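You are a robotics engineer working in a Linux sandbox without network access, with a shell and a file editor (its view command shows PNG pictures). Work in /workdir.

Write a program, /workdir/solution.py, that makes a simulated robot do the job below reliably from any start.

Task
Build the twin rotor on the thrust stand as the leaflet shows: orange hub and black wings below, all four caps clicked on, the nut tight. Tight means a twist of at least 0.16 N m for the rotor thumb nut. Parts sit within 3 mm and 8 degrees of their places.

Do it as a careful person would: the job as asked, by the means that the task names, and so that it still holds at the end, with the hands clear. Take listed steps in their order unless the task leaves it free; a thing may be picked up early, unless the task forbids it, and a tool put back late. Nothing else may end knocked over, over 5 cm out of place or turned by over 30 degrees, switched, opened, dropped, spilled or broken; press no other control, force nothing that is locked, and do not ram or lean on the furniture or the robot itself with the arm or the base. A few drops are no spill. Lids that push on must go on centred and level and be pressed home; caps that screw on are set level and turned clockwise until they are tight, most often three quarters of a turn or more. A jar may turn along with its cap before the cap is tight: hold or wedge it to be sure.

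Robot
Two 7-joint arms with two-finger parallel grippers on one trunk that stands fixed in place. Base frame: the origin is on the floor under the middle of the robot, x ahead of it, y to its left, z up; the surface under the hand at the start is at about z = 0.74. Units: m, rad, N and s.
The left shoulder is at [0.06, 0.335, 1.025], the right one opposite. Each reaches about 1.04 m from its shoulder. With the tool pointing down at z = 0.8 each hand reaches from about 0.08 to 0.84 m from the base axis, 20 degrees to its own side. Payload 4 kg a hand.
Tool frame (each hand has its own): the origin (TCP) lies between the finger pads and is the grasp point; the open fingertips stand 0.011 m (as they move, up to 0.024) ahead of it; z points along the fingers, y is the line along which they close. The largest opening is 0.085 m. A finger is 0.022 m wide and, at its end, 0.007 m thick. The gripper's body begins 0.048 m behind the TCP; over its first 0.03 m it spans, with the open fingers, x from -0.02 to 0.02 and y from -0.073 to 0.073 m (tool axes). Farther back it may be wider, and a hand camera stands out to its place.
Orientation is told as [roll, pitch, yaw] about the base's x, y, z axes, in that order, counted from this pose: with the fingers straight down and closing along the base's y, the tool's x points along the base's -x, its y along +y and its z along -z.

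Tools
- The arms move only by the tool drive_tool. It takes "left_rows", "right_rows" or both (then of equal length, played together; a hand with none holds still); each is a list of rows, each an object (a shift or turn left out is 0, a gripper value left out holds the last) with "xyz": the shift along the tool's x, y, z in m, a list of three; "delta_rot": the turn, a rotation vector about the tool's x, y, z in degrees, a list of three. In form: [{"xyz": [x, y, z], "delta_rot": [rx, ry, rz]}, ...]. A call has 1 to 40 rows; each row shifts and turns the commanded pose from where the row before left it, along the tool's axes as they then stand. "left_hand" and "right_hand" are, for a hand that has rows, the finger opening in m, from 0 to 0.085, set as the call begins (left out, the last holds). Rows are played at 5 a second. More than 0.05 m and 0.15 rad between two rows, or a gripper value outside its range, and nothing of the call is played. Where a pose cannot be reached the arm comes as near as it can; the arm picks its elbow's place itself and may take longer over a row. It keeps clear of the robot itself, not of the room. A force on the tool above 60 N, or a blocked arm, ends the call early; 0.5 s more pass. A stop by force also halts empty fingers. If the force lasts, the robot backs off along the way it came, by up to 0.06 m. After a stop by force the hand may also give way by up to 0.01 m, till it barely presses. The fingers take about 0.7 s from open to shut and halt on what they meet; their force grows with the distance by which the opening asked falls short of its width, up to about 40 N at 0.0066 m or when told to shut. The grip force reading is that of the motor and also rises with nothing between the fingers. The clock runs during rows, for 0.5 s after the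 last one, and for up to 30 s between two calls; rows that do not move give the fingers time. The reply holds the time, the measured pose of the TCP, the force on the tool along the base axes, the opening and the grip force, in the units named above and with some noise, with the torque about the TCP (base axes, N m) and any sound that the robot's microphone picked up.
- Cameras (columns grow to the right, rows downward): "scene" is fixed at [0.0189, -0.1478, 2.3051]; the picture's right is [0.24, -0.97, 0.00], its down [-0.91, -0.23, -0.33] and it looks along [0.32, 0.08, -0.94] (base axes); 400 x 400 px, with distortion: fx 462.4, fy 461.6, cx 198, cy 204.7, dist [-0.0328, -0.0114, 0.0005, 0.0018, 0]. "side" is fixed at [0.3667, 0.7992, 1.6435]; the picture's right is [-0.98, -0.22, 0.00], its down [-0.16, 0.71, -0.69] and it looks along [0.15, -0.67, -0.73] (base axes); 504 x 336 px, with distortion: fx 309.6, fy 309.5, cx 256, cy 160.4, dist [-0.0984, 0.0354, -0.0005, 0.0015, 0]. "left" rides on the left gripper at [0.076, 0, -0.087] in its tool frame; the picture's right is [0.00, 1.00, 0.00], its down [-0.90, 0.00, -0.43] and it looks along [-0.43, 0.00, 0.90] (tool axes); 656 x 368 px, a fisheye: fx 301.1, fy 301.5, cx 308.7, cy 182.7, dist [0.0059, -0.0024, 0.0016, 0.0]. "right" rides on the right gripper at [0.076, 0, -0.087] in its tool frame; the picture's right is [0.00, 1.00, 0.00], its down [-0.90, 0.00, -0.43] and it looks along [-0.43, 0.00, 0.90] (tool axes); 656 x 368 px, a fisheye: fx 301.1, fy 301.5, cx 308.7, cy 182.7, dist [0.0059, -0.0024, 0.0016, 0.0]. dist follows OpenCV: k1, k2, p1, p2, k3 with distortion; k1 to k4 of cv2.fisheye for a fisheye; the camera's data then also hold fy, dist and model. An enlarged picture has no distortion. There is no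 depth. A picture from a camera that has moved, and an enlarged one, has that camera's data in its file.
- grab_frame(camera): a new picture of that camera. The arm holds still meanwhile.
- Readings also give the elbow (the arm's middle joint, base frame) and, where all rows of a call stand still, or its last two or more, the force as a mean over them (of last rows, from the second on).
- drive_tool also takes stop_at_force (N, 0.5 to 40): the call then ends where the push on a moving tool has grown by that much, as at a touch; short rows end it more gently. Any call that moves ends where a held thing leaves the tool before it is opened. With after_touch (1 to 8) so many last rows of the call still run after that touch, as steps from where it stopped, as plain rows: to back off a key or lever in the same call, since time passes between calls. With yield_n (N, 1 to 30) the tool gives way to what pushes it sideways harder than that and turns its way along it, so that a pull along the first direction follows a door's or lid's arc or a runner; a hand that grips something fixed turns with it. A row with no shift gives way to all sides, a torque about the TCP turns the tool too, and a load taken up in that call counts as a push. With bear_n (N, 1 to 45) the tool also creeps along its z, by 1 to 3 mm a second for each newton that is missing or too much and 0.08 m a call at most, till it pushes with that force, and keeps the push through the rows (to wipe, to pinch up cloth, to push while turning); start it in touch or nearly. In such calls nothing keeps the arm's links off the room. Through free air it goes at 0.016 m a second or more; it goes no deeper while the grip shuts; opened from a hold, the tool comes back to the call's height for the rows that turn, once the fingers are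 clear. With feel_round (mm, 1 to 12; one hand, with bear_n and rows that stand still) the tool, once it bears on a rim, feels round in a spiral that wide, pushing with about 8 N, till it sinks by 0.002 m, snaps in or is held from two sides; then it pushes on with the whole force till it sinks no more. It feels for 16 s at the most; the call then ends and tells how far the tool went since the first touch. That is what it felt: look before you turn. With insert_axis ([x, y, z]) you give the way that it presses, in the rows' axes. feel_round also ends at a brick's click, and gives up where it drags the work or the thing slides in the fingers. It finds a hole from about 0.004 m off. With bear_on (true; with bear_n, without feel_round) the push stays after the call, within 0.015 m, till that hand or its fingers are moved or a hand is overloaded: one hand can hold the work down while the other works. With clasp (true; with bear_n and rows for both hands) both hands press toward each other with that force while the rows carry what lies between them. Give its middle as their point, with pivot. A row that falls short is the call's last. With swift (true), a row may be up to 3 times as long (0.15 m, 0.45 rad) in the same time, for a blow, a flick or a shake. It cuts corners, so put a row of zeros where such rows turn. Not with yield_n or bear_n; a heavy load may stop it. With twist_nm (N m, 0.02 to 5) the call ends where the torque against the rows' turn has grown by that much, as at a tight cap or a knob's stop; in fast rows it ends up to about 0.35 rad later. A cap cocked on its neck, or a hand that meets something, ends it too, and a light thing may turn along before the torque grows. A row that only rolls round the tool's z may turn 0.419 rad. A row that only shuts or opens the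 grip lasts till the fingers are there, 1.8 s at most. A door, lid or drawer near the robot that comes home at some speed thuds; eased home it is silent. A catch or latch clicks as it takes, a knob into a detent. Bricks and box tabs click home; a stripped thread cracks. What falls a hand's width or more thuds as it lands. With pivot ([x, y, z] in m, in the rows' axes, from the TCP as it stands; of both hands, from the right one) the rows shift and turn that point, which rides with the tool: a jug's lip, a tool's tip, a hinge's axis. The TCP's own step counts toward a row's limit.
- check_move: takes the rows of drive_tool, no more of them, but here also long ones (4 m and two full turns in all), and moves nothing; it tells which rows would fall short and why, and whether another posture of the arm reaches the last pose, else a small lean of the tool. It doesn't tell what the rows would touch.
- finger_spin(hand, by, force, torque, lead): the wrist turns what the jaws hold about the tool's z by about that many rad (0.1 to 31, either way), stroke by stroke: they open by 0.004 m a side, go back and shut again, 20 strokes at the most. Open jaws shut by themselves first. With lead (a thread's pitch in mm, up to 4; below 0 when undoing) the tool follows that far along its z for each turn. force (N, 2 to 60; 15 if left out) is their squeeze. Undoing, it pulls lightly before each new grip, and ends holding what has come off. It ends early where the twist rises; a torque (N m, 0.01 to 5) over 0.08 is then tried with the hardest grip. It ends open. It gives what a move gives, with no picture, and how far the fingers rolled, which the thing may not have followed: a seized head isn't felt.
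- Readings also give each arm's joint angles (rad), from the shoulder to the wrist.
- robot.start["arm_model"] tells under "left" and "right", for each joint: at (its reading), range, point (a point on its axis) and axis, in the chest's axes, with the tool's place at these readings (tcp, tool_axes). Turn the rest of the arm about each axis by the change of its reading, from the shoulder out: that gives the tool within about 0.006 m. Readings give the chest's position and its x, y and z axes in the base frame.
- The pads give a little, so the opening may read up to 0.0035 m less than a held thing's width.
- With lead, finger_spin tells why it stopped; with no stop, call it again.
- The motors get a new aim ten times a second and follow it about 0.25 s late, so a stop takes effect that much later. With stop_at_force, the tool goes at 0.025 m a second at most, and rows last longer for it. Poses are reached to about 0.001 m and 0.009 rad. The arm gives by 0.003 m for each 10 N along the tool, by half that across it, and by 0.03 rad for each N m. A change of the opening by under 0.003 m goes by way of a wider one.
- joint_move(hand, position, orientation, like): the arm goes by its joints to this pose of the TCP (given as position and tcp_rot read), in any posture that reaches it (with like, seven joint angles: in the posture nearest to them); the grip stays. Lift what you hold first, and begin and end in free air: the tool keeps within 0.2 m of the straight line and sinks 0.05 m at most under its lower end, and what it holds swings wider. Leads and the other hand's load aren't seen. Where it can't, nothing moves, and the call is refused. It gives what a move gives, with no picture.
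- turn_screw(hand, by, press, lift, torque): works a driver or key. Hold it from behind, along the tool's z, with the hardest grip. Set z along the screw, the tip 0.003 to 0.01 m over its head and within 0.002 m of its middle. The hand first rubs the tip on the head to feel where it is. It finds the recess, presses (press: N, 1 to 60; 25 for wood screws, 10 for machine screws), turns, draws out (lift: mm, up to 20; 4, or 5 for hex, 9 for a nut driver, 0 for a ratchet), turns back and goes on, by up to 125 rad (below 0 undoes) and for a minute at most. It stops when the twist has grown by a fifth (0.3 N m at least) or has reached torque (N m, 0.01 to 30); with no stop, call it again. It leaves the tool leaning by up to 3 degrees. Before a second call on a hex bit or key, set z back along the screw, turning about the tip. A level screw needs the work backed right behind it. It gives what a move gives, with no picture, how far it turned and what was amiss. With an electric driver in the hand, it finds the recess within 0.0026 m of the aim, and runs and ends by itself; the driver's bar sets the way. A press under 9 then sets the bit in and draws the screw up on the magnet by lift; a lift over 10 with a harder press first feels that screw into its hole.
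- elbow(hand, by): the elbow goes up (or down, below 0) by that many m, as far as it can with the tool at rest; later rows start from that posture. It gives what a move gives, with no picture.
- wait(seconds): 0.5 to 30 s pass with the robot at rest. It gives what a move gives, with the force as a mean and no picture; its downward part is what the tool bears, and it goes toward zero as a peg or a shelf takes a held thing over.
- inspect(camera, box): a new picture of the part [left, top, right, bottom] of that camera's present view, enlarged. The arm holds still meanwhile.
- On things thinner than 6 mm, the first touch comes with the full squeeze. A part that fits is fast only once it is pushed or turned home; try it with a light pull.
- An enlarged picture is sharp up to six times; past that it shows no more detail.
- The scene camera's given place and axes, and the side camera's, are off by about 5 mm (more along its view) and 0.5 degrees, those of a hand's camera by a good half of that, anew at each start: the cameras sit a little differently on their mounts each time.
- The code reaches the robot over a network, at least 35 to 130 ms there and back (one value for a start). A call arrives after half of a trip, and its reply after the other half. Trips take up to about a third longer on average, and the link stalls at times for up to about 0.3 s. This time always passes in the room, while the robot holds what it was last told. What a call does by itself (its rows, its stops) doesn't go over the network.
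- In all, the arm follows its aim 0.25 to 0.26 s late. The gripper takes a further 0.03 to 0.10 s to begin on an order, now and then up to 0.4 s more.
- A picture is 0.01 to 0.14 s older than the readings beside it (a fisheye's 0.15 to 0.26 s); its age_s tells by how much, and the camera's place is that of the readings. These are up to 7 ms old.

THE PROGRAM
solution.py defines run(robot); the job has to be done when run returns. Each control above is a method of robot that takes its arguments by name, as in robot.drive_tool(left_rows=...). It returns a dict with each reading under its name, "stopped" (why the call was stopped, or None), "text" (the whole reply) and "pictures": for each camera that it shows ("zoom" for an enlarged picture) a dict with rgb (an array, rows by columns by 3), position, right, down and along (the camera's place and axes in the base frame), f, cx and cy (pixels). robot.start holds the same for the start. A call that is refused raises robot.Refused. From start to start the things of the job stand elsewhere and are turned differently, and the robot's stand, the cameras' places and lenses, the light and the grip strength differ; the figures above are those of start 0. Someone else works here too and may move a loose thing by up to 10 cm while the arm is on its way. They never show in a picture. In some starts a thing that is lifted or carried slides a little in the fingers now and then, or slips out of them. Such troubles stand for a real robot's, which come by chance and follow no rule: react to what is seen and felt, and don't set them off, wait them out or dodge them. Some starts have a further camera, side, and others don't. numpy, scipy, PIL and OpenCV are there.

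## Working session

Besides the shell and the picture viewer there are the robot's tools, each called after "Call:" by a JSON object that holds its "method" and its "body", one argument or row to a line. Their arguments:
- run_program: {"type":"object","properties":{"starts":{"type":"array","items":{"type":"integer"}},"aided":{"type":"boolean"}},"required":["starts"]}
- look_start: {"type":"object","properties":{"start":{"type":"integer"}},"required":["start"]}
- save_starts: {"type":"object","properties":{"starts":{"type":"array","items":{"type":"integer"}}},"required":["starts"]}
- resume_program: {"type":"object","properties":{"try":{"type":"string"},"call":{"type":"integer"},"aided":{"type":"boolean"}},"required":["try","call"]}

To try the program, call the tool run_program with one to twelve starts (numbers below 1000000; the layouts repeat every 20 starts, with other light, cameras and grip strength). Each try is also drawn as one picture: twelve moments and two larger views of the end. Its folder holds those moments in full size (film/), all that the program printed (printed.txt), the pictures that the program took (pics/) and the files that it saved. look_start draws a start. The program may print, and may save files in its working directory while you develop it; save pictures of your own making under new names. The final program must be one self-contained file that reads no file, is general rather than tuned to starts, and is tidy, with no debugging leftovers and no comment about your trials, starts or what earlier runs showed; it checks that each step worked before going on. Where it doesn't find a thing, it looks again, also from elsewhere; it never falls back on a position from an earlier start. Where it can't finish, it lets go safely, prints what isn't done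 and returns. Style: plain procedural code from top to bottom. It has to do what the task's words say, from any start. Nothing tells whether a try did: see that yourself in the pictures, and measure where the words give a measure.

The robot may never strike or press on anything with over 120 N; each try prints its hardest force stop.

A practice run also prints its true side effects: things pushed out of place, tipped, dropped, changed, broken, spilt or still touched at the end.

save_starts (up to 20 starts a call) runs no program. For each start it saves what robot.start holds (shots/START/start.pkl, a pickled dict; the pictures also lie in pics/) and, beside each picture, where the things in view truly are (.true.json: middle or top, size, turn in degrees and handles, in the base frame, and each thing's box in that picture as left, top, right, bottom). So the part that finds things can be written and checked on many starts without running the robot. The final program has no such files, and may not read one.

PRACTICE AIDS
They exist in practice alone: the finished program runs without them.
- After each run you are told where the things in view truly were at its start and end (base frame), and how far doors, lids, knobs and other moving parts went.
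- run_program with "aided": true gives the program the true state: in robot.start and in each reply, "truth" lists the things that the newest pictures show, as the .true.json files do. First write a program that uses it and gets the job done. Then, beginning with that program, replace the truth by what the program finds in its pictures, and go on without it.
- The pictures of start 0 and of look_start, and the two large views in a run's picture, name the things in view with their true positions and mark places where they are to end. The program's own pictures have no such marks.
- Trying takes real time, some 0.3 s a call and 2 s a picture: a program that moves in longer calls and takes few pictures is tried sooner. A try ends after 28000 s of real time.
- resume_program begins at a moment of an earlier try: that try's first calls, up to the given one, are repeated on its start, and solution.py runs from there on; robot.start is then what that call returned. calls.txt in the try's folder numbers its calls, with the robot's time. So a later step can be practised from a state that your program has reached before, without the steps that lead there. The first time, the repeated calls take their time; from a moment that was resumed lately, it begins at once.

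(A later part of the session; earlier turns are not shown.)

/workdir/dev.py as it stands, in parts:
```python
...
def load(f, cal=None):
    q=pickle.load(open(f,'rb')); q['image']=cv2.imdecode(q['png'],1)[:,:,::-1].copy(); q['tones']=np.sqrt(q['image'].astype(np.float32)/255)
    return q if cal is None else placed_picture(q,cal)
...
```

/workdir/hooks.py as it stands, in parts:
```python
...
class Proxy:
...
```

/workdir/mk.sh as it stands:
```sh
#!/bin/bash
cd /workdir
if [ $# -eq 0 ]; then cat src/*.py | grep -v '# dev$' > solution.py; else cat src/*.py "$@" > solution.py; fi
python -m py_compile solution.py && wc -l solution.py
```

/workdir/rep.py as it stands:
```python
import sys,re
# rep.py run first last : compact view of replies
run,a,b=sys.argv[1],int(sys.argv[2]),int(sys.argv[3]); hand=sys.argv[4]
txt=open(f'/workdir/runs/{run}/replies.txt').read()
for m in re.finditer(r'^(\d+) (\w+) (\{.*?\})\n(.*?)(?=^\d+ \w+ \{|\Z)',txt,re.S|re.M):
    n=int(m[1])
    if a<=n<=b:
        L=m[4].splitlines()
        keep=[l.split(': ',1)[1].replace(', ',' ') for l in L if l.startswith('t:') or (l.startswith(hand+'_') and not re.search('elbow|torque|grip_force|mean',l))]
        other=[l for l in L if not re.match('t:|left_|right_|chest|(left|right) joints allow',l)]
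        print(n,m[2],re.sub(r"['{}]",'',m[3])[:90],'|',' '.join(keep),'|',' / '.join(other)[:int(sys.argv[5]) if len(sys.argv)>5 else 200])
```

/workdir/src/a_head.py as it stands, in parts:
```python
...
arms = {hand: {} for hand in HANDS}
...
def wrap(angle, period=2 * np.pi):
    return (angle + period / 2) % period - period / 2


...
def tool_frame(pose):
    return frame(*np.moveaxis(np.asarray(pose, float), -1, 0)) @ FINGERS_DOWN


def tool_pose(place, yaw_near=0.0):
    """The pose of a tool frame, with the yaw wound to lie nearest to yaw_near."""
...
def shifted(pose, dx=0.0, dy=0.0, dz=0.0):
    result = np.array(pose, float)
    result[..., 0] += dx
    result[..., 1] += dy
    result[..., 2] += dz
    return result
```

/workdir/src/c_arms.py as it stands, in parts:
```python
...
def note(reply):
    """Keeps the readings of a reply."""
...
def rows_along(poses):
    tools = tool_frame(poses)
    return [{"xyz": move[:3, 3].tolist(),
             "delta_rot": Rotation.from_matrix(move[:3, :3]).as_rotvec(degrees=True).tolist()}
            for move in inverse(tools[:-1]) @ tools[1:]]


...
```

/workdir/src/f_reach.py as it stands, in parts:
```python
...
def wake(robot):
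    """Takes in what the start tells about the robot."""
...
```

```bash
cd /workdir && ls runs | tail -30 && cat runs/012_start19/detail.txt | cut -c1-220 | head -150
```

```text
002_start0
003_start0
004_start0
005_start0
006_start0
007_start0
008_start0
010_start0
010_start1
010_start11
010_start13
010_start14
010_start17
010_start19
010_start4
010_start6
010_start7
010_start8
010_start9
011_start0
011_start11
011_start13
011_start6
012_start0
012_start1
012_start19
012_start6
013_start0
[80/121 c38 #15] left [-1.31  0.23  3.05 -0.39  0.68  0.56 -0.26  0.4  -1.15] [454.9 120.3 739.7 | -0.0 -0.0 0.1]
[109/164 c50 #20] right [-0.16  0.75 -0.87  2.92  1.08  1.46 -0.5   0.23 -0.65] [454.9 120.4 740.0 | -0.0 -0.0 0.2]
[109/235 c50 #20] leaflet 0.76; rest 0.77; rest 0.44; panel 0.74; orange hub 0.78; blue hub 0.70; motor 0.76; motor 0.59; black wing 0.86; black wing 0.80; white wing 0.95; white wing 0.87; nut 0.82; cap 0.99; cap 0.95; 
[109/235 c50 #20] checkpoint 0
[109/239 c50 #20] motor right tilt +38 cost 1.5 from [347.6 113.8 739.9 | 0.0 -0.0 0.0]
[146/275 c54 #22]    seen [346.6 114.8 739.9 | 0.0 0.0 0.0] 0.97 moved [-1.0 1.0 -0.0 | 0.0 0.0 0.0]
[155/285 c61 #22]    settle 2.82/9.2 1.09/9.7 0.38/8.7 0.27/11.4 1.03/8.7 0.72/11.4
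[163/293 c68 #22]    settle 0.93/4.3 0.50/8.6 1.19/10.0 0.08/9.9 0.28/8.7 0.53/3.3
[164/296 c69 #22]    shut 43.9 [ 0.4 -0.4  1. ] 43.8 [-0.1 -0.0 -0.1 | -0.0 0.0 0.0]
[170/307 c74 #23]    held [-1.1 0.3 0.0 | 0.0 -0.1 0.0] 0.85
[170/307 c74 #23]    free [-0.6 0.3 0.1 | 0.2 -1.0 0.0] 0.97
[176/315 c80 #23]    settle 5.62/4.2 0.75/8.2 1.08/4.6 0.86/6.0 0.72/4.6 0.69/4.6
[181/322 c81 #23]    lower to 137.5: [-0.9 -0.1 142.0 | -0.5 0.1 0.0] [-0.5 -0.2 -0.6] stopped in row 22 (right hand): the force on the tool change 
[194/343 c82 #23]    feel: [-1.1 0.3 62.5 | -0.5 0.2 0.0] [ 0.2 -0.2 -0.6] t: 193.5
left_position: [0.4199, 0.5501, 1.0801]
left_tcp_rot: [0.002, 0.0, 2.601]
left_ft_force: [0.2, -0.1, -0.6]
left_mean force: [0.08, -0.02, 0.07]
left_torque: [-0.01, 0.0, 0.01]
left_width: 0.0855
left_grip_force: 0.0
left_joint angles: [-0.55, 0.267, 0.003, 1.435, -0.002, 1.442, 1.094]
left_elbow: [0.1534, 0.3916, 1.4309]
right_position: [0.4458, 0.1201, 0.8703]
right_tcp_rot: [0.009, -0.6
[196/348 c83 #23]    lower to 4.0: [-1.1 0.4 4.8 | -0.4 0.2 0.1] [ 0.6  0.1 -0.6]  
[199/352 c84 #23]    lower to -3.0: [-1.3 0.3 -0.0 | -0.5 0.2 0.0] [ 0.3 -0.1  0.3] stopped in row 8 (right hand): the force on the tool changed 
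[203/360 c88 #24]    after [-0.4 0.5 -0.3 | -0.0 -0.0 0.0] 0.89
[210/366 c90 #24] checkpoint 1
[210/370 c90 #24] orange hub left tilt +38 cost 2.2 from [566.2 380.5 739.4 | -0.0 -0.0 119.8]
[220/384 c94 #26]    seen [566.1 380.5 739.4 | -0.0 -0.0 119.3] 0.90 moved [0.0 0.1 -0.0 | -0.0 -0.0 -0.6]
[225/389 c97 #26]    settle 1.01/7.3 1.17/2.5 0.37/2.5
[233/398 c104 #26]    settle 0.94/9.0 1.00/12.8 1.14/1.6 0.46/1.6 1.03/7.0 0.38/2.5
[234/400 c105 #26]    shut 22.1 [-0.4 -0.1  0.8] 45.3 [-0.1 -0.1 -0.2 | 0.1 0.0 0.0]
[241/414 c110 #27]    held [-0.9 0.1 0.0 | 0.0 -0.1 0.4] 0.87
[241/414 c110 #27]    free [-0.1 0.0 0.3 | -0.1 -0.4 0.3] 0.89
[247/425 c116 #27]    settle 4.16/7.0 0.42/8.0 1.22/5.4 0.53/7.0 0.63/5.9 1.27/6.1
[252/433 c117 #27]    lower to 117.5: [-0.9 0.6 121.7 | 0.2 -0.0 0.0] [ 1.1  0.3 -0.6] stopped in row 23 (left hand): the force on the tool changed 
[265/456 c118 #27]    feel: [-1.0 0.4 42.7 | 0.1 0.1 0.0] [ 3.1 -2.1  0.5] t: 264.8
left_position: [0.4548, 0.1307, 0.8826]
left_tcp_rot: [-0.005, -0.676, -1.574]
left_ft_force: [3.1, -2.1, 0.5]
left_mean force: [2.76, -2.03, 0.35]
left_torque: [-0.03, 0.02, 0.0]
left_width: 0.0221
left_grip_force: 44.2
left_joint angles: [0.056, 0.548, 0.061, 1.995, -0.983, 0.895, -0.815]
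left_elbow: [0.2827, 0.323, 1.3848]
right_position: [0.4208, -0.5483, 1.0802]
right_tcp_rot: [0.005
[267/461 c119 #27]    lower to 4.0: [-1.1 0.5 4.0 | 0.1 0.1 0.0] [ 3.6 -1.7  0.5]  
[269/465 c120 #27]    lower to -3.0: [-0.9 0.4 -0.5 | 0.1 -0.0 -0.0] [ 1.4 -0.4  0.6] stopped in row 7 (left hand): the force on the tool changed  
[273/473 c124 #28]    after [-0.0 0.6 -0.4 | -0.0 0.0 0.3] 0.82
[273/473 c124 #28]    hub [0.2 0.5 -0.0 | -0.0 0.0 0.5] 0.76
[279/479 c126 #28] checkpoint 2
[279/480 c126 #28] black wing left tilt +15 cost 2.1 from [364.8 261.5 740.7 | 0.9 3.0 -7.2]
[284/490 c130 #30]    seen [364.3 262.0 741.0 | -1.2 2.2 -7.2] 1.00 moved [-0.5 0.4 0.3 | -2.2 -0.8 0.0]
[294/501 c137 #30]    settle 0.28/9.7 0.42/6.4 0.79/7.7 0.65/5.8 0.65/5.8 1.10/5.9
[301/511 c144 #30]    settle 0.92/5.6 1.01/8.1 1.15/5.6 0.12/6.5 0.55/5.6 0.39/9.1
[303/513 c145 #30]    shut 15.9 [ 0.6 -0.6 -1.1] 44.8 [-0.1 -0.1 0.0 | -0.4 0.2 0.2]
[311/536 c150 #31]    held [-0.1 0.1 0.0 | -0.0 0.1 -0.5] 0.99
[311/536 c150 #31]    free [0.5 0.1 0.4 | -0.0 0.2 -0.5] 0.99
[311/536 c150 #31]    hub [0.1 -0.2 -0.0 | 0.0 -0.0 -0.2] 0.90
[317/550 c156 #31]    settle 5.69/4.4 0.52/5.1 1.21/6.2 0.59/9.1 0.78/6.3 0.56/6.4
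[319/555 c157 #31]    lower to 17.0: [-0.3 0.1 17.4 | 0.1 -0.2 -0.3] [-0.6  0.3 -0.4]  
[320/559 c158 #31]    lower to 4.0: [-0.6 -0.1 4.2 | 0.1 -0.2 -0.3] [ 0.1 -0.2 -0.5]  
[323/565 c159 #31]    lower to -3.0: [-0.7 0.0 0.1 | 0.1 -0.2 -0.3] [0.4 0.9 1.5] stopped in row 8 (left hand): the force on the tool changed  
[327/573 c163 #32]    after [-0.1 0.1 0.6 | -0.0 4.5 -0.3] 0.92
[327/573 c163 #32]    hub [0.2 -0.2 -0.0 | 0.0 0.0 0.2] 0.83
[332/580 c165 #32] checkpoint 3
[332/588 c165 #32] black wing left tilt +15 cost 3.7 from [352.3 331.3 743.8 | -2.3 -0.2 85.5]
[347/607 c169 #34]    seen [351.7 332.2 744.7 | 0.1 -0.6 85.3] 0.95 moved [0.9 0.7 0.9 | 2.4 -0.4 -0.2]
[351/612 c171 #34]    settle 1.76/2.1 0.37/3.9
[358/621 c178 #34]    settle 1.98/4.6 0.73/7.0 0.56/11.0 0.55/7.0 0.91/5.3 0.55/8.4
[360/624 c179 #34]    shut 16.2 [-0.8  0.3  0.5] 44.6 [-0.1 0.0 0.0 | 0.0 0.0 -0.0]
[370/648 c184 #35]    held [0.0 0.2 -0.0 | -0.0 0.2 -0.6] 0.98
[370/648 c184 #35]    free [-0.5 0.2 -0.4 | -0.2 0.5 -0.5] 0.98
[370/648 c184 #35]    hub [-0.1 0.0 -0.0 | 0.0 -0.0 -0.0] 0.64
[376/659 c190 #35]    settle 4.91/8.6 0.47/4.6 0.68/4.6 0.71/10.0 1.25/4.6 0.80/4.6
[378/663 c191 #35]    lower to 17.0: [0.3 1.2 17.1 | 0.5 -0.2 0.1] [ 0.  -2.   1.5]  
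[380/667 c192 #35]    lower to 4.0: [0.4 0.4 3.7 | 0.5 -0.2 0.1] [-0.5 -0.4  0.1]  
[382/671 c193 #35]    lower to -3.0: [0.7 0.6 0.9 | 0.5 -0.2 0.1] [-0.6  0.8  0.7] stopped in row 7 (left hand): the force on the tool changed  
[386/680 c197 #36]    after [-0.1 -0.6 -0.2 | 0.0 2.6 0.0] 0.99
[386/680 c197 #36]    hub [-0.5 -0.1 -0.0 | 0.0 -0.0 -0.9] 0.85
[392/687 c199 #36] checkpoint 4
[392/692 c199 #36] cap left tilt +25 cost 1.8 from [570.0 227.4 739.9 | 0.0 -0.0 0.0]
[405/709 c203 #38]    seen [569.5 227.7 739.8 | 0.0 -0.0 0.0] 0.98 moved [-0.4 0.2 -0.1 | 0.0 0.0 0.0]
[414/720 c210 #38]    settle 2.91/3.7 0.98/4.2 1.19/9.9 0.93/4.2 0.84/4.2 1.35/5.6
[421/730 c217 #38]    settle 0.91/5.7 0.87/10.3 0.56/5.9 0.82/4.2 0.96/5.3 0.86/9.8
[423/733 c218 #38]    shut 15.7 [ 0.2  1.2 -0.4] 44.9 [0.1 0.0 -0.0 | 0.0 0.0 -0.0]
[429/753 c223 #39]    held [-0.6 -0.0 -0.0 | -0.0 -0.0 0.0] 0.89
[429/753 c223 #39]    free [-1.6 0.2 -0.7 | 0.2 -2.2 0.0] 0.96
[429/753 c223 #39]    hub [0.1 0.1 -0.0 | -0.0 0.0 -0.2] 0.83
[435/770 c229 #39]    settle 5.59/6.8 1.51/5.2 0.71/8.1 1.04/10.1 0.50/8.1 0.46/6.3
[438/776 c230 #39]    lower to 5.0: [-0.1 -0.4 4.7 | 0.0 0.3 0.3] [ 0.1  0.1 -0.1]  
[442/789 c231 #39]    lower to -12.0: [-0.3 -0.8 -0.1 | -0.3 0.3 -0.1] [-0.6  0.   2.1] stopped in row 17 (left hand): the force on the tool changed heard: snap
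[446/800 c235 #40]    after [-0.0 0.3 0.1 | 0.0 -0.0 0.0] 0.96
[446/800 c235 #40]    hub [0.2 0.3 -0.0 | -0.0 0.0 0.2] 0.91
[452/808 c237 #40] checkpoint 5
[452/811 c237 #40] cap right tilt -15 cost 2.2 from [256.0 192.2 740.0 | -0.0 -0.0 0.0]
[461/832 c241 #42]    seen [255.5 193.3 740.0 | -0.0 -0.0 0.0] 0.98 moved [-0.5 1.2 -0.0 | -0.0 -0.0 0.0]
[470/846 c248 #42]    settle 0.98/0.3 0.90/0.3 0.83/0.3 0.55/0.3 0.63/0.3 0.66/0.3
[478/857 c255 #42]    settle 0.78/2.0 0.85/0.3 0.75/0.3 0.69/0.3 0.90/0.3 0.70/0.3
[479/860 c256 #42]    shut 15.8 [ 0.5 -0.2 -0.3] 44.4 [0.0 0.1 0.0 | -0.0 0.0 0.0]
[487/884 c261 #43]    held [0.1 -0.1 0.0 | -0.0 0.0 0.0] 0.51
[487/884 c261 #43]    free [0.1 -0.1 0.1 | -0.0 0.3 0.0] 0.51
[487/884 c261 #43]    hub [-0.3 -0.1 0.0 | -0.0 -0.0 -0.1] 0.95
[494/898 c267 #43]    settle 3.79/2.1 0.56/2.1 0.43/2.1 0.49/2.1 1.03/5.8 0.96/5.8
[496/903 c268 #43]    lower to 5.0: [-0.1 1.0 6.9 | -0.2 -0.3 -0.2] [-0.7 -0.5  2.1]  
[500/918 c269 #43]    lower to -12.0: [-0.0 0.6 0.0 | 0.1 0.2 -0.0] [-4.  -4.7 23. ]  heard: snap
[505/930 c273 #44]    after [-0.0 0.0 0.0 | 0.0 0.0 -0.0] 0.00
[505/930 c273 #44]    hub [-0.3 0.2 0.0 | -0.0 -0.0 1.0] 0.90
[510/937 c275 #44] checkpoint 6
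[510/939 c275 #44] spacer left tilt +38 cost 2.4 from [570.7 302.6 739.8 | -0.0 0.0 0.0]
[520/956 c279 #46]    seen [570.3 303.5 739.8 | -0.0 0.0 0.0] 0.82 moved [-0.4 0.9 -0.0 | -0.0 -0.0 0.0]
[526/964 c283 #46]    settle 2.96/3.5 1.26/3.5 0.53/15.2 0.32/2.7
[534/974 c290 #46]    settle 0.99/2.7 1.09/5.5 0.35/2.7 0.59/8.9 0.52/9.0 0.54/5.6
[535/977 c291 #46]    shut 21.6 [-0.1 -0.2  0.5] 45.2 [0.0 -0.1 0.1 | 0.0 0.0 -0.0]
[543/998 c296 #47]    held [-1.2 0.0 0.0 | 0.0 0.1 0.0] 0.94
[543/998 c296 #47]    free [-1.7 0.1 0.0 | -0.0 1.4 0.0] 0.99
[549/1012 c302 #47]    settle 7.20/7.5 0.84/2.7 0.68/3.4 0.83/6.3 0.76/3.4 0.73/3.4
[554/1023 c303 #47]    lower to 83.5: [-0.7 -0.6 88.7 | 0.1 -0.0 0.1] [-0.6  0.6 -0.2] stopped in row 22 (left hand): the force on the tool changed 
[562/1042 c304 #47]    feel: [-0.7 -0.2 9.0 | 0.3 0.1 -0.1] [-0.2 -0.5 -0.1] t: 562.4
left_position: [0.4552, 0.1316, 0.872]
left_tcp_rot: [-0.004, -0.662, -1.569]
left_ft_force: [-0.2, -0.5, -0.1]
left_mean force: [-0.2, -0.09, -0.07]
left_torque: [-0.03, 0.02, -0.01]
left_width: 0.0216
left_grip_force: 45.0
left_joint angles: [-0.03, 0.569, -0.066, 2.0, -0.939, 0.812, -0.848]
left_elbow: [0.2849, 0.342, 1.379]
right_position: [0.4224, -0.5489, 1.0795]
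right_tcp_rot: [-0.
[563/1044 c305 #47]    lower to 4.0: [-0.7 0.5 4.1 | 0.3 0.1 -0.1] [1.2 1.1 0.5]  
[566/1051 c306 #47]    lower to -3.0: [-1.0 0.4 -0.2 | 0.3 0.1 -0.1] [-0.3 -0.1 -0.4] stopped in row 8 (left hand): the force on the tool changed  
[570/1062 c310 #48]    after [-0.0 0.2 0.2 | -0.0 -0.0 0.0] 0.79
[575/1070 c312 #48] checkpoint 7
[575/1071 c312 #48] motor right tilt +38 cost 1.9 from [562.8 137.4 739.9 | -0.0 -0.0 0.0]
[583/1087 c316 #50]    seen [563.2 137.3 740.0 | 0.0 0.0 0.0] 0.97 moved [0.5 -0.0 0.1 | 0.0 0.0 0.0]
[590/1097 c321 #50]    settle 1.46/2.7 1.45/2.2 1.19/2.2 0.26/9.4 0.26/1.0
[598/1109 c328 #50]    settle 0.87/2.7 0.59/11.7 0.40/2.0 1.07/2.0 0.67/2.0 1.30/2.0
[599/1112 c329 #50]    shut 43.8 [0.5 0.1 0. ] 43.7 [0.1 -0.1 -0.2 | 0.0 0.0 0.0]
[605/1128 c334 #51]    held [0.3 0.4 -0.0 | 0.0 -0.2 -0.0] 0.92
[605/1128 c334 #51]    free [-0.1 0.4 -0.2 | 0.2 -0.4 -0.0] 0.92
[611/1141 c340 #51]    settle 4.36/8.1 0.37/7.5 0.42/1.0 0.30/1.0 0.30/1.0 0.76/2.7
[616/1153 c341 #51]    lower to 63.5: [-0.3 -0.1 62.3 | -0.3 -0.2 -0.2] [ 2.  -1.   0.4]  
[620/1161 c342 #51]    lower to 4.0: [-0.6 0.3 4.0 | -0.2 0.2 0.2] [ 3.  -1.6 -0.3]  
[622/1167 c343 #51]    lower to -3.0: [-0.3 -0.1 -0.0 | -0.2 0.1 0.1] [ 3.4  0.5 -0.4] stopped in row 7 (right hand): the force on the tool changed 
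[626/1178 c347 #52]    after [-0.4 0.2 -0.6 | -0.0 -0.0 0.0] 0.88
```

View /workdir/start0/pics/000_side.png

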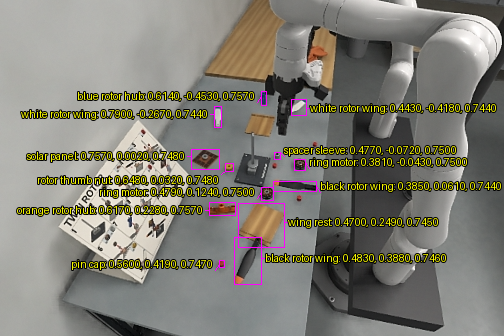

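```bash
cd /workdir && cat devutil.py tr.py t2.py; nproc; free -g
```

```text
def overlay(model, place, picture, screens=(), colour=(0,255,0), im=None):
    im = picture['image'].copy() if im is None else im
    pts, _ = visible_edges(model, place, picture, screens)
    for u, v in pixels(picture, carried(place, pts)):
        cv2.circle(im, (int(round(u*16)), int(round(v*16))), 14, colour, -1, cv2.LINE_AA, 4)
    return im
def show(ims, cols=None, size=None, name='/workdir/mont.png'):
    if size: ims=[cv2.resize(i,None,fx=size/max(i.shape[:2]),fy=size/max(i.shape[:2]),interpolation=cv2.INTER_AREA) for i in ims]
    cols=cols or len(ims); H=max(i.shape[0] for i in ims); W=max(i.shape[1] for i in ims)
    ims=[np.pad(i,((0,H-i.shape[0]),(0,W-i.shape[1]),(0,0))) for i in ims]
    while len(ims)%cols: ims.append(ims[0]*0)
    cv2.imwrite(name,np.vstack([np.hstack(ims[i:i+cols]) for i in range(0,len(ims),cols)])[:,:,::-1])
def fmt(T):
    return '[%.1f %.1f %.1f | %.1f %.1f %.1f]' % (*(T[:3,3]*1000), *Rotation.from_matrix(T[:3,:3]).as_euler('xyz',degrees=True))
def topview(things, title=''):
    S=things[0]['place']; im=np.full((420,620,3),150,np.uint8)
    COL={'motor':(120,60,0),'cap':(255,0,0),'nut':(255,220,0),'panel':(100,30,30),'orange hub':(255,120,0),'blue hub':(0,0,255),'black wing':(0,0,0),'white wing':(255,255,255),'spacer':(0,200,200),'rest':(200,160,90),'stand':(70,70,70),'leaflet':(230,230,200)}
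    for t in sorted(things,key=lambda t:t['kind'] not in FURNITURE):
        if t['kind']=='wall': continue
        for so in SHAPES[t['kind']]['bulk']:
            p=carried(t['place'],skin([so],.004))-S[:3,3]
            uv=np.c_[310-p[:,1]*520,230-p[:,0]*650*.8]
            cv2.fillConvexPoly(im,cv2.convexHull((uv*16).astype(np.int32)),COL[t['kind']],cv2.LINE_AA,4)
    cv2.putText(im,title,(5,20),0,.6,(0,0,0),2)
    return im
import json,glob
def truth(s):
    out={}
    for f in glob.glob(f'/workdir/shots/{s}/pics/*.true.json'):
        for t in json.load(open(f))['things']:
            out[(t['name'],tuple(t['centre']))]=t
    return [out[k] for k in sorted(out)]
if __name__=='__main__':
  for s in range(20):
    print(s,'; '.join(f"{''.join(w[:2] for w in t['name'].split())} {t['centre'][0]:.2f},{t['centre'][1]:.2f}"+(f",{t['centre'][2]:.3f},y{t['yaw']:.0f},t{t['tilt']}" if 'wing' in t['name'] else f",y{t['yaw']:.0f}" if 'hub' in t['name'] else '')+('' if t['tilt']==0 or 'wing' in t['name'] else ' TILT') for t in truth(s)))
  print({k for s in range(20) for t in truth(s) for k in t})
  print({(t['name'],tuple(t['size']),t['centre'][2]) for s in range(20) for t in truth(s)})
def run(robot):
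    robot = Proxy(robot)
    wake(robot)
    out = []
    hand = "left"; arm = arms[hand]
    drive(robot, hand, [np.array([0.5, 0.2, 1.0, 0, -0.26, 1.2])], rest=3)
    def go(tag, d, rows=1, rest=0, **kw):
        local = arm["tool"][:3, :3].T @ (np.array(d) * MM / rows)
        r = robot.drive_tool(left_rows=[{"xyz": local.tolist()}] * rows + [{}] * rest, **kw); note(r)
        out.append((tag, d, r["t"], arm["pose"].copy(), arm["joints"].copy()))
    for _ in range(6): go("zero", [0, 0, 0])
    for ax in range(2):
        for sg in (1, -1):
            for _ in range(14): go("tiny", np.eye(3)[ax] * sg * 0.2)
    for _ in range(4): go("rest", [0, 0, 0], rest=8)
    for k in range(6):
        go("up", [0, 0, 6], rows=1); go("down", [0, 0, -6], rows=6, **({"stop_at_force": 5} if k > 2 else {}))
    for _ in range(20): go("step", [0, 0, -1])
    pickle.dump(out, open("servo.pkl", "wb"))
    print(open("/workdir/mk.sh").read()[:20])
2
               total        used        free      shared  buff/cache   available
Mem:               3           0           3           0           0           3
Swap:              0           0           0
```

```bash
cd /workdir && python -c "
import pickle,numpy as np
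np.set_printoptions(precision=2,suppress=True,linewidth=170)
o=pickle.load(open('runs/013_start0/servo.pkl','rb'))
p0=o[0][3]
for tag,d,t,p,j in o[:12]+o[62:]:
    print(tag,np.array(d),'%.1f'%t,(p-p0)*1000,j*1000)
d=pickle.load(open('shots/0/start.pkl','rb'))
print(d['arm_model']['left']['range'],d['arm_model']['right']['range'])
"; tail -12 runs/012_start19/detail.txt | cut -c1-200; grep -n "joint_move" runs/012_start19/replies.txt | wc -l
```

```text
zero [0 0 0] 3.8 [0. 0. 0. 0. 0. 0.] [ 316.  414. -208. 1529.  358. 1264. 1314.]
zero [0 0 0] 4.6 [-0.1  0.  -0.1  2.   0.   0. ] [ 316.  414. -208. 1529.  358. 1264. 1314.]
zero [0 0 0] 5.3 [-0.1  0.  -0.1  2.   0.   0. ] [ 316.  414. -208. 1529.  358. 1264. 1314.]
zero [0 0 0] 6.1 [-0.1  0.  -0.1  2.   0.   0. ] [ 316.  414. -208. 1529.  358. 1264. 1314.]
zero [0 0 0] 6.9 [ 0.   0.  -0.1  2.   0.   0. ] [ 316.  414. -208. 1529.  358. 1264. 1314.]
zero [0 0 0] 7.7 [ 0.   0.  -0.1  0.   0.   0. ] [ 316.  414. -208. 1529.  358. 1264. 1314.]
tiny [0.2 0.  0. ] 8.4 [0.7 0.6 0.2 2.  0.  0. ] [ 314.  415. -208. 1525.  358. 1264. 1316.]
tiny [0.2 0.  0. ] 9.2 [0.6 0.5 0.1 2.  0.  0. ] [ 314.  415. -208. 1525.  358. 1264. 1316.]
tiny [0.2 0.  0. ] 10.0 [ 1.1 -0.8 -1.1  0.   0.   0. ] [ 316.  417. -208. 1525.  360. 1262. 1312.]
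tiny [0.2 0.  0. ] 10.8 [ 1.1 -0.6 -1.1  2.   0.   0. ] [ 316.  417. -208. 1525.  360. 1262. 1312.]
tiny [0.2 0.  0. ] 11.6 [ 1.1 -0.6 -1.1  0.   0.   0. ] [ 316.  417. -208. 1525.  360. 1262. 1312.]
tiny [0.2 0.  0. ] 12.3 [ 1.1 -0.6 -1.1  2.   0.   0. ] [ 316.  417. -208. 1525.  360. 1262. 1312.]
rest [0 0 0] 53.5 [ 0.2 -0.9 -0.4  0.   0.   0. ] [ 316.  415. -209. 1525.  360. 1264. 1312.]
rest [0 0 0] 55.9 [ 0.2 -0.9 -0.4  2.   0.   0. ] [ 316.  415. -209. 1525.  360. 1264. 1312.]
rest [0 0 0] 58.3 [ 0.2 -0.9 -0.4  0.   0.   0. ] [ 316.  415. -209. 1525.  360. 1264. 1312.]
rest [0 0 0] 60.6 [ 0.2 -0.9 -0.4  2.   0.   0. ] [ 316.  415. -209. 1525.  360. 1264. 1312.]
up [0 0 6] 61.4 [1.1 0.  4.8 2.  0.  0. ] [ 314.  412. -209. 1515.  356. 1278. 1319.]
down [ 0  0 -6] 63.2 [ 1.  -0.6 -1.8  2.   0.   0. ] [ 316.  419. -209. 1527.  360. 1262. 1312.]
up [0 0 6] 64.0 [ 0.2 -0.5  5.1  0.   1.   0. ] [ 314.  410. -211. 1517.  356. 1278. 1318.]
down [ 0  0 -6] 65.8 [ 0.1 -1.5 -1.3  2.   0.   0. ] [ 316.  417. -211. 1527.  360. 1264. 1309.]
up [0 0 6] 66.5 [ 0.1 -1.4  4.2  0.   0.   0. ] [ 316.  412. -211. 1517.  358. 1278. 1314.]
down [ 0  0 -6] 68.3 [-0.1 -1.4 -2.3  2.   0.   0. ] [ 316.  417. -211. 1529.  361. 1260. 1309.]
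up [0 0 6] 69.1 [ 0.4 -2.7  3.9  0.   0.   0. ] [ 318.  414. -213. 1515.  358. 1278. 1312.]
down [ 0  0 -6] 70.9 [ 0.  -1.3 -2.3  2.   0.   0. ] [ 316.  417. -211. 1529.  361. 1260. 1309.]
up [0 0 6] 71.6 [ 0.4 -2.4  3.5  0.   0.   0. ] [ 316.  414. -213. 1517.  358. 1276. 1312.]
down [ 0  0 -6] 73.4 [ 0.2 -1.8 -1.9  2.   0.   0. ] [ 316.  419. -213. 1529.  361. 1260. 1307.]
up [0 0 6] 74.2 [-0.7 -1.8  4.1  0.   0.   0. ] [ 316.  410. -215. 1518.  358. 1276. 1312.]
down [ 0  0 -6] 76.0 [ 0.5 -2.3 -2.2  0.   0.   0. ] [ 316.  419. -213. 1527.  361. 1262. 1307.]
step [ 0  0 -1] 76.7 [ 0.5 -2.3 -3.5  0.   0.   0. ] [ 316.  421. -213. 1529.  361. 1258. 1306.]
step [ 0  0 -1] 77.5 [ 0.2 -1.  -4.7  2.   0.   0. ] [ 314.  421. -213. 1534.  363. 1253. 1306.]
step [ 0  0 -1] 78.3 [ 0.1 -1.1 -5.6  0.   0.   0. ] [ 314.  421. -213. 1536.  363. 1251. 1304.]
step [ 0  0 -1] 79.1 [ 0.5 -2.5 -6.6  2.   0.   0. ] [ 318.  424. -213. 1536.  363. 1250. 1302.]
step [ 0  0 -1] 79.8 [ 0.4 -2.3 -7.5  0.   0.   0. ] [ 316.  424. -213. 1538.  363. 1246. 1300.]
step [ 0  0 -1] 80.6 [ 0.5 -2.1 -8.8  2.   0.   0. ] [ 316.  424. -213. 1541.  365. 1243. 1300.]
step [ 0  0 -1] 81.4 [-0.9 -2.6 -9.8  2.   0.   0. ] [ 318.  424. -213. 1546.  365. 1239. 1297.]
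step [ 0  0 -1] 82.2 [ -0.6  -2.6 -11.1   0.    0.    0. ] [ 318.  426. -213. 1548.  365. 1236. 1295.]
step [ 0  0 -1] 83.0 [ -0.6  -2.6 -12.3   2.    0.    0. ] [ 318.  428. -213. 1550.  367. 1234. 1295.]
step [ 0  0 -1] 83.7 [ -0.4  -2.6 -13.2   0.    0.    0. ] [ 318.  428. -213. 1552.  367. 1230. 1293.]
step [ 0  0 -1] 84.5 [ -0.6  -2.5 -14.3   2.    0.    0. ] [ 318.  429. -211. 1553.  367. 1227. 1292.]
step [ 0  0 -1] 85.3 [ -0.5  -2.5 -14.2   0.    0.    0. ] [ 318.  428. -211. 1553.  367. 1227. 1293.]
step [ 0  0 -1] 86.1 [ -0.7  -1.6 -15.8   2.    0.    0. ] [ 316.  429. -211. 1559.  368. 1223. 1293.]
step [ 0  0 -1] 86.8 [ -0.4  -2.8 -16.5   0.    0.    0. ] [ 319.  431. -211. 1559.  368. 1222. 1290.]
step [ 0  0 -1] 87.6 [ -0.7  -1.5 -17.8   2.    0.    0. ] [ 316.  431. -211. 1562.  368. 1218. 1290.]
step [ 0  0 -1] 88.4 [ -0.6  -1.5 -18.7   2.    0.    0. ] [ 318.  431. -211. 1564.  370. 1215. 1288.]
step [ 0  0 -1] 89.2 [ -0.8  -1.5 -20.    2.    0.    0. ] [ 318.  433. -211. 1567.  370. 1211. 1288.]
step [ 0  0 -1] 89.9 [  0.   -2.1 -21.5   2.    0.    0. ] [ 318.  436. -211. 1566.  370. 1210. 1286.]
step [ 0  0 -1] 90.7 [  0.1  -2.1 -21.5   0.    0.    0. ] [ 318.  436. -211. 1567.  372. 1206. 1286.]
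step [ 0  0 -1] 91.5 [  0.   -2.  -23.4   2.    0.    0. ] [ 318.  438. -211. 1571.  372. 1203. 1285.]
[[-3.05433, 3.05433], [-2.19911, 2.19911], [-3.05433, 3.05433], [0.03491, 2.53073], [-3.05433, 3.05433], [-2.04204, 2.04204], [-3.05433, 3.05433]] [[-3.05433, 3.05433], [-2.19911, 2.19911], [-3.05433, 3.05433], [0.03491, 2.53073], [-3.05433, 3.05433], [-2.04204, 2.04204], [-3.05433, 3.05433]]
[671/1262 c380 #55]    settle 4.50/6.0 1.41/7.0 0.71/6.5 0.86/7.7 0.87/6.0 0.85/8.1
[676/1274 c381 #55]    lower to 43.5: [-0.5 -0.2 44.3 | -0.2 -0.2 0.4] [2.9 0.4 0.4]  
[679/1279 c382 #55]    lower to 4.0: [-0.4 0.2 2.7 | 0.2 -0.1 0.2] [2.9 1.1 0.5]  
[680/1285 c383 #55]    lower to -3.0: [-0.2 0.1 -0.8 | 0.2 0.2 0.2] [0.8 0.4 0.4] stopped in row 5 (left hand): the force on the tool changed  
[684/1297 c387 #56]    after [-0.3 0.2 -0.8 | -0.0 0.0 0.3] 0.87
[684/1297 c387 #56]    hub [-0.0 0.2 -0.0 | -0.0 0.0 0.3] 0.85
[689/1303 c389 #56] checkpoint 9
[689/1306 c389 #56] white wing right tilt +0 cost 3.0 from [584.9 -196.3 739.2 | -1.9 0.2 168.2]
[699/1323 c393 #58]    seen [585.6 -197.1 740.5 | -2.0 0.4 168.1] 1.00 moved [-0.8 0.6 1.3 | -0.2 0.2 -0.0]
[708/1335 c400 #58]    settle 2.25/4.3 1.04/5.2 1.08/5.2 0.83/4.3 1.13/5.7 1.02/4.8
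[715/1345 c407 #58]    settle 0.34/4.7 0.42/7.8 0.80/5.7 1.08/5.6 0.83/8.0 1.34/5.9
[717/1348 c408 #58]    shut 15.9 [-0.8 -0.3  0.1] 45.3 [-0.0 -0.1 -0.0 | -0.0 0.0 0.0]
5
```

```bash
cd /workdir && grep -rh -i "fall short\|would" runs/*/printed.txt | cut -c1-500 | head -12; grep -rh "out of reach" runs/012_start0/replies.txt runs/012_start6/replies.txt | cut -c1-400 | head -5; grep -h "stopped in\|left the tool" runs/012_*/replies.txt | sed 's/[0-9.]\+/N/g' | sort | uniq -c | cut -c1-400; grep -h "joints allow" runs/012_start19/replies.txt | head -2 | cut -c1-300
```

```text
left hand would fall short: row 1, 2 (row 1: joint 6 at its end (1 is at the shoulder); short by 0.389 m and 0.0 rad; no clear posture reaches the last pose from here)
{'stopped': None, 'text': 'left hand would fall short: row 2 (row 2: joint 6, 7 at its end (1 is at the shoulder); short by 0.001 m and 2.025 rad; another posture of the arm reaches the last pose)', 'left hand would fall short': 'row 2 (row 2: joint 6, 7 at its end (1 is at the shoulder); short by 0.001 m and 2.025 rad; another posture of the arm reaches the last pose)', 'truth': [{'name': 'ring motor', 'centre': [0.381, -0.043, 0.75], 'size': [0.044, 0.044, 0.02], 'yaw': 1.0, 'tilt': 0, 'foot_t
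right hand out of reach, approached as far as the arm can: row 7 (row 7: joint 4 at its end (1 is at the shoulder); short by 0.003 m and 0.105 rad)
right hand out of reach, approached as far as the arm can: row 1 (row 1: joint 4 at its end (1 is at the shoulder); short by 0.004 m and 0.122 rad)
right hand out of reach, approached as far as the arm can: row 15 (row 15: joint 7 at its end (1 is at the shoulder); short by 0.009 m and 0.122 rad)
right hand out of reach, approached as far as the arm can: row 1 (row 1: joint 7 at its end (1 is at the shoulder); short by 0.009 m and 0.122 rad)
right hand out of reach, approached as far as the arm can: row 1 (row 1: joint 7 at its end (1 is at the shoulder); short by 0.009 m and 0.122 rad)
      1 stopped in row N (left hand): it sank and bears again, or is held from two sides; the commanded pose is now the measured one
     13 stopped in row N (left hand): the force on the tool changed by as much as was asked; the commanded pose now lies on the row's line, as far along as the tool got
      2 stopped in row N (right hand): it sank and bears again, or is held from two sides; the commanded pose is now the measured one
     10 stopped in row N (right hand): the force on the tool changed by as much as was asked; the commanded pose now lies on the row's line, as far along as the tool got
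      1 stopped in row N (right hand): the held thing left the tool; the commanded pose is now the measured one
left joints allow a turn about the tool's z of: [1.92, -5.061]
right joints allow a turn about the tool's z of: [5.061, -1.92]
```

```bash
cd /workdir && python rep.py 012_start19 82 82 right 900; python rep.py 012_start19 406 412 right 400; python rep.py 012_start19 229 232 left 500; cat runs/012_start19/printed.txt | tail -30 | cut -c1-250
```

```text
82 drive_tool right_rows: 2, bear_n: 10, feel_round: 3, insert_axis: [0.6209859870365597, -0.00705429975 | 193.5 [0.4458 0.1201 0.8703] [0.009 -0.672 -0.007] [0.2 -0.2 -0.6] 0.0439 [0.792 0.812 -0.609 1.665 1.37 1.068 1.019] | 
406 drive_tool right_rows: 2 | 714.3 [0.5826 -0.1972 0.7728] [0.039 -0.011 -0.209] [-0.5 1.1 -0.3] 0.0277 [-0.04 0.899 -0.471 1.522 0.471 0.808 2.335] | 
407 drive_tool right_rows: 2 | 715.3 [0.5822 -0.1974 0.7711] [0.033 -0.002 -0.209] [0.6 -0.7 0.9] 0.0277 [-0.038 0.906 -0.471 1.513 0.469 0.819 2.339] | 
408 drive_tool right_rows: 3, right_hand: 0.0 | 716.7 [0.5822 -0.1975 0.7711] [0.033 -0.002 -0.209] [-0.8 -0.3 0.1] 0.0159 [-0.038 0.906 -0.471 1.513 0.469 0.819 2.339] | 
409 drive_tool right_rows: 3 | 717.9 [0.581 -0.1976 0.7833] [0.037 -0.01 -0.201] [0.9 -0.4 0.4] 0.0 [-0.047 0.88 -0.483 1.524 0.468 0.827 2.346] | 
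410 drive_tool right_rows: 6 | 718.7 [0.583 -0.1971 0.7863] [0.04 -0.019 -0.201] [0.6 0.7 3.6] 0.0 [-0.049 0.876 -0.487 1.522 0.471 0.826 2.342] | stopped in row 2 (right hand): the held thing left the tool; the commanded pose is now the measured one
229 drive_tool left_rows: 2 | 435.3 [0.4544 0.157 0.8602] [0.0 -0.438 -1.576] [-0.6 0.8 -0.2] 0.0157 [-0.009 0.525 -0.152 1.974 -0.59 0.684 -1.218] | 
230 drive_tool left_rows: 8, stop_at_force: 4 | 437.5 [0.4555 0.1572 0.8523] [0.0 -0.438 -1.576] [0.1 0.1 -0.1] 0.0157 [-0.012 0.543 -0.157 1.977 -0.597 0.665 -1.204] | 
231 drive_tool left_rows: 17, stop_at_force: 25 | 441.9 [0.4557 0.157 0.8475] [0.007 -0.438 -1.587] [-0.6 0.0 2.1] 0.0157 [-0.016 0.552 -0.162 1.984 -0.606 0.646 -1.182] | heard: snap / stopped in row 17 (left hand): the force on the tool changed by as much as was asked; the commanded pose now lies on the row's line, as far along as the tool got
232 drive_tool left_rows: 1 | 442.7 [0.4555 0.1567 0.8476] [0.007 -0.433 -1.585] [0.4 0.2 1.7] 0.0157 [-0.007 0.55 -0.157 1.984 -0.6 0.646 -1.194] | 
Not done from here on: white wing
sim 719 s, real 1352 s, 58 pictures
```

```bash
cd /workdir && python -c "
import pickle,numpy as np
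np.set_printoptions(precision=1,suppress=True,linewidth=170)
o=pickle.load(open('runs/013_start0/servo.pkl','rb'))
p0=o[0][3]; c=np.zeros(3)
for tag,d,t,p,j in o[5:]:
    c=c+d
    print(tag,c,((p-p0)*1000)[:3]-c, end=' | ')
print((p0-[0.5,0.2,1.0,0,-.26,1.2])*1000)
"
```

```text
zero [0. 0. 0.] [ 0.   0.  -0.1] | tiny [0.2 0.  0. ] [0.5 0.6 0.2] | tiny [0.4 0.  0. ] [0.2 0.5 0.1] | tiny [0.6 0.  0. ] [ 0.5 -0.8 -1.1] | tiny [0.8 0.  0. ] [ 0.3 -0.6 -1.1] | tiny [1. 0. 0.] [ 0.1 -0.6 -1.1] | tiny [1.2 0.  0. ] [-0.1 -0.6 -1.1] | tiny [1.4 0.  0. ] [ 0.6 -0.4 -1.1] | tiny [1.6 0.  0. ] [ 0.3 -0.5 -1.1] | tiny [1.8 0.  0. ] [ 0.1 -0.5 -1.1] | tiny [2. 0. 0.] [ 1.  -0.2 -1.1] | tiny [2.2 0.  0. ] [ 0.7 -0.3 -1.2] | tiny [2.4 0.  0. ] [ 1.5  0.2 -0.9] | tiny [2.6 0.  0. ] [ 1.3  0.1 -1. ] | tiny [2.8 0.  0. ] [ 1.1  0.1 -1. ] | tiny [2.6 0.  0. ] [ 1.3  0.1 -1. ] | tiny [2.4 0.  0. ] [ 0.4 -0.3  0. ] | tiny [2.2 0.  0. ] [ 0.7 -0.2 -1. ] | tiny [2. 0. 0.] [ 0.9 -0.2 -0.9] | tiny [1.8 0.  0. ] [ 1.1 -0.2 -0.9] | tiny [1.6 0.  0. ] [ 1.3 -0.2 -0.9] | tiny [1.4 0.  0. ] [ 1.4 -0.2 -0.9] | tiny [1.2 0.  0. ] [ 0.3  0.5 -1.1] | tiny [1. 0. 0.] [ 0.5  0.4 -1. ] | tiny [0.8 0.  0. ] [ 0.7  0.4 -1. ] | tiny [0.6 0.  0. ] [ 1.   0.5 -1. ] | tiny [0.4 0.  0. ] [ 0.2  0.1 -1.2] | tiny [0.2 0.  0. ] [ 0.5  0.2 -1.1] | tiny [0. 0. 0.] [-0.5 -0.3 -0.1] | tiny [0.  0.2 0. ] [-0.4 -0.4 -0.1] | tiny [0.  0.4 0. ] [-0.4 -0.7 -0.1] | tiny [0.  0.6 0. ] [-0.4 -0.8 -0.1] | tiny [0.  0.8 0. ] [-0.4 -1.1 -0.1] | tiny [0. 1. 0.] [-0.4 -1.2 -0.1] | tiny [0.  1.2 0. ] [-0.4 -1.4 -0.1] | tiny [0.  1.4 0. ] [-0.6 -0.3  0. ] | tiny [0.  1.6 0. ] [-0.6 -0.6  0.1] | tiny [0.  1.8 0. ] [-0.6 -0.8  0.1] | tiny [0. 2. 0.] [-0.8  0.1 -0.2] | tiny [0.  2.2 0. ] [-0.8 -0.2 -0.1] | tiny [0.  2.4 0. ] [-0.8 -0.4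 -0.2] | tiny [0.  2.6 0. ] [-0.8 -0.6 -0.1] | tiny [0.  2.8 0. ] [-0.1  0.4  0.1] | tiny [0.  2.6 0. ] [ 0.2 -0.5  0.1] | tiny [0.  2.4 0. ] [ 0.3 -0.2  0. ] | tiny [0.  2.2 0. ] [0.3 0.  0.1] | tiny [0. 2. 0.] [0.3 0.2 0. ] | tiny [0.  1.8 0. ] [0.3 0.4 0. ] | tiny [0.  1.6 0. ] [ 0.4 -0.8  0. ] | tiny [0.  1.4 0. ] [ 0.4 -0.4 -0.1] | tiny [0.  1.2 0. ] [ 0.4 -0.2 -0.1] | tiny [0. 1. 0.] [-0.3 -1.1 -0.1] | tiny [0.  0.8 0. ] [ 0.7 -0.6  0.2] | tiny [0.  0.6 0. ] [-0.3 -0.5 -0.2] | tiny [0.  0.4 0. ] [ 0.1 -0.1 -0.4] | tiny [0.  0.2 0. ] [-0.   0.1 -0.4] | tiny [0. 0. 0.] [ 0.2 -1.  -0.3] | rest [0. 0. 0.] [ 0.2 -0.9 -0.4] | rest [0. 0. 0.] [ 0.2 -0.9 -0.4] | rest [0. 0. 0.] [ 0.2 -0.9 -0.4] | rest [0. 0. 0.] [ 0.2 -0.9 -0.4] | up [0. 0. 6.] [ 1.1 -0.  -1.2] | down [0. 0. 0.] [ 1.  -0.6 -1.8] | up [0. 0. 6.] [ 0.2 -0.5 -0.9] | down [0. 0. 0.] [ 0.1 -1.5 -1.3] | up [0. 0. 6.] [ 0.1 -1.4 -1.8] | down [0. 0. 0.] [-0.1 -1.4 -2.3] | up [0. 0. 6.] [ 0.4 -2.7 -2.1] | down [0. 0. 0.] [-0.  -1.3 -2.3] | up [0. 0. 6.] [ 0.4 -2.4 -2.5] | down [0. 0. 0.] [ 0.2 -1.8 -1.9] | up [0. 0. 6.] [-0.7 -1.8 -1.9] | down [0. 0. 0.] [ 0.5 -2.3 -2.2] | step [ 0.  0. -1.] [ 0.5 -2.3 -2.5] | step [ 0.  0. -2.] [ 0.2 -1.  -2.7] | step [ 0.  0. -3.] [ 0.1 -1.1 -2.6] | step [ 0.  0. -4.] [ 0.5 -2.5 -2.6] | step [ 0.  0. -5.] [ 0.4 -2.3 -2.5] | step [ 0.  0. -6.] [ 0.5 -2.1 -2.8] | step [ 0.  0. -7.] [-0.9 -2.6 -2.8] | step [ 0.  0. -8.] [-0.6 -2.6 -3.1] | step [ 0.  0. -9.] [-0.6 -2.6 -3.3] | step [  0.   0. -10.] [-0.4 -2.6 -3.2] | step [  0.   0. -11.] [-0.6 -2.5 -3.3] | step [  0.   0. -12.] [-0.5 -2.5 -2.2] | step [  0.   0. -13.] [-0.7 -1.6 -2.8] | step [  0.   0. -14.] [-0.4 -2.8 -2.5] | step [  0.   0. -15.] [-0.7 -1.5 -2.8] | step [  0.   0. -16.] [-0.6 -1.5 -2.7] | step [  0.   0. -17.] [-0.8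 -1.5 -3. ] | step [  0.   0. -18.] [-0.  -2.1 -3.5] | step [  0.   0. -19.] [ 0.1 -2.1 -2.5] | step [  0.   0. -20.] [-0.  -2.  -3.4] | [-0.3  0.7  0.8 -2.   0.   1. ]
```

```bash
cd /workdir && cat > t2.py <<'EOF'
def run(robot):
    robot = Proxy(robot)
    wake(robot)
    out = []
    hand = "left"; arm = arms[hand]
    aim = [arm["tool"].copy()]
    def go(tag, goal, rows=1, rest=0, **kw):
        a = tool_pose(aim[0], goal[5])
        poses = a + np.linspace(0, 1, rows + 1)[:, None] * (goal - a)
        r = robot.drive_tool(left_rows=rows_along(poses) + [{}] * rest, **kw); note(r)
        aim[0] = tool_frame(goal)
        e = arm["pose"] - goal; e[5] = wrap(e[5])
        out.append((tag, r["t"], e, r["stopped"]))
    P = np.array([0.5, 0.2, 1.0, 0, -0.26, 1.2])
    go("first", P, 10, 3)
    for k in range(15):
        go("up6", shifted(P, dz=.006)); go("dn6", P, 6)
    for k in range(10):
        go("up6r", shifted(P, dz=.006), 1, 3); go("dn6f", P, 4, stop_at_force=10)
    rng = np.random.default_rng(0)
    for k in range(15):
        Q = P + rng.uniform(-1, 1, 6) * [.08, .08, .08, 0, .3, .6]
        go("far", Q, 8, 0); go("back", P, 8, 3)
    for k in range(5):
        go("open", P, 1, 2, left_hand=0.02 + 0.01 * k)
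        go("slow", shifted(P, dz=-.05), 20, 0, stop_at_force=10); go("back", P, 2, 3)
    pickle.dump(out, open("servo.pkl", "wb"))
    print(robot.check_move(left_rows=[{"xyz": [0, 0, 0.1]}]))
EOF
./mk.sh hooks.py t2.py
```

```text
1385 solution.py
```

Call:
{"method": "run_program", "body": {
  "starts": [0]
}}

```text
start 0: the program ran to its end; ended at 182 s after 97 calls; force stops 0; side effects: none; picture: runs/014_start0/film.png
truly, at the start (base frame, m): ring motor middle [0.381, -0.043, 0.75], turned 1.0 degrees; orange rotor hub middle [0.617, 0.228, 0.757], turned 19.0 degrees; black rotor wing middle [0.385, 0.061, 0.744], turned 1.0 degrees; black rotor wing middle [0.483, 0.388, 0.746], turned 78.0 degrees; spacer sleeve middle [0.477, -0.072, 0.75], turned 12.0 degrees; ring motor middle [0.479, 0.124, 0.75], turned 113.0 degrees; blue rotor hub middle [0.614, -0.453, 0.757], turned 102.0 degrees; white rotor wing middle [0.443, -0.418, 0.744], turned -115.0 degrees; white rotor wing middle [0.79, -0.267, 0.744], turned -72.0 degrees; solar panel middle [0.757, 0.002, 0.748], turned -19.0 degrees; pin cap middle [0.56, 0.419, 0.747], turned 77.0 degrees; pin cap middle [0.362, 0.119, 0.747], turned -121.0 degrees; pin cap middle [0.334, -0.174, 0.747], turned 17.0 degrees; pin cap middle [0.476, -0.017, 0.747], turned -136.0 degrees; rotor thumb nut middle [0.648, 0.032, 0.748], turned -130.0 degrees; wing rest middle [0.47, 0.249, 0.745], turned 78.0 degrees
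truly, at the end (base frame, m): ring motor middle [0.381, -0.043, 0.75], turned 1.0 degrees; orange rotor hub middle [0.617, 0.228, 0.757], turned 19.0 degrees; black rotor wing middle [0.385, 0.061, 0.744], turned 1.0 degrees; black rotor wing middle [0.483, 0.388, 0.746], turned 78.0 degrees; spacer sleeve middle [0.477, -0.072, 0.75], turned 12.0 degrees; ring motor middle [0.479, 0.124, 0.75], turned 113.0 degrees; blue rotor hub middle [0.614, -0.453, 0.757], turned 102.0 degrees; white rotor wing middle [0.443, -0.418, 0.744], turned -115.0 degrees; white rotor wing middle [0.79, -0.267, 0.744], turned -72.0 degrees; solar panel middle [0.757, 0.002, 0.748], turned -19.0 degrees; pin cap middle [0.56, 0.419, 0.747], turned 77.0 degrees; pin cap middle [0.362, 0.119, 0.747], turned -121.0 degrees; pin cap middle [0.334, -0.174, 0.747], turned 17.0 degrees; pin cap middle [0.476, -0.017, 0.747], turned -136.0 degrees; rotor thumb nut middle [0.648, 0.032, 0.748], turned -130.0 degrees; wing rest middle [0.47, 0.249, 0.745], turned 78.0 degrees
{'stopped': None, 'text': 'every row is in reach', 'every row is in reach': '', 'pictures': {}}
```

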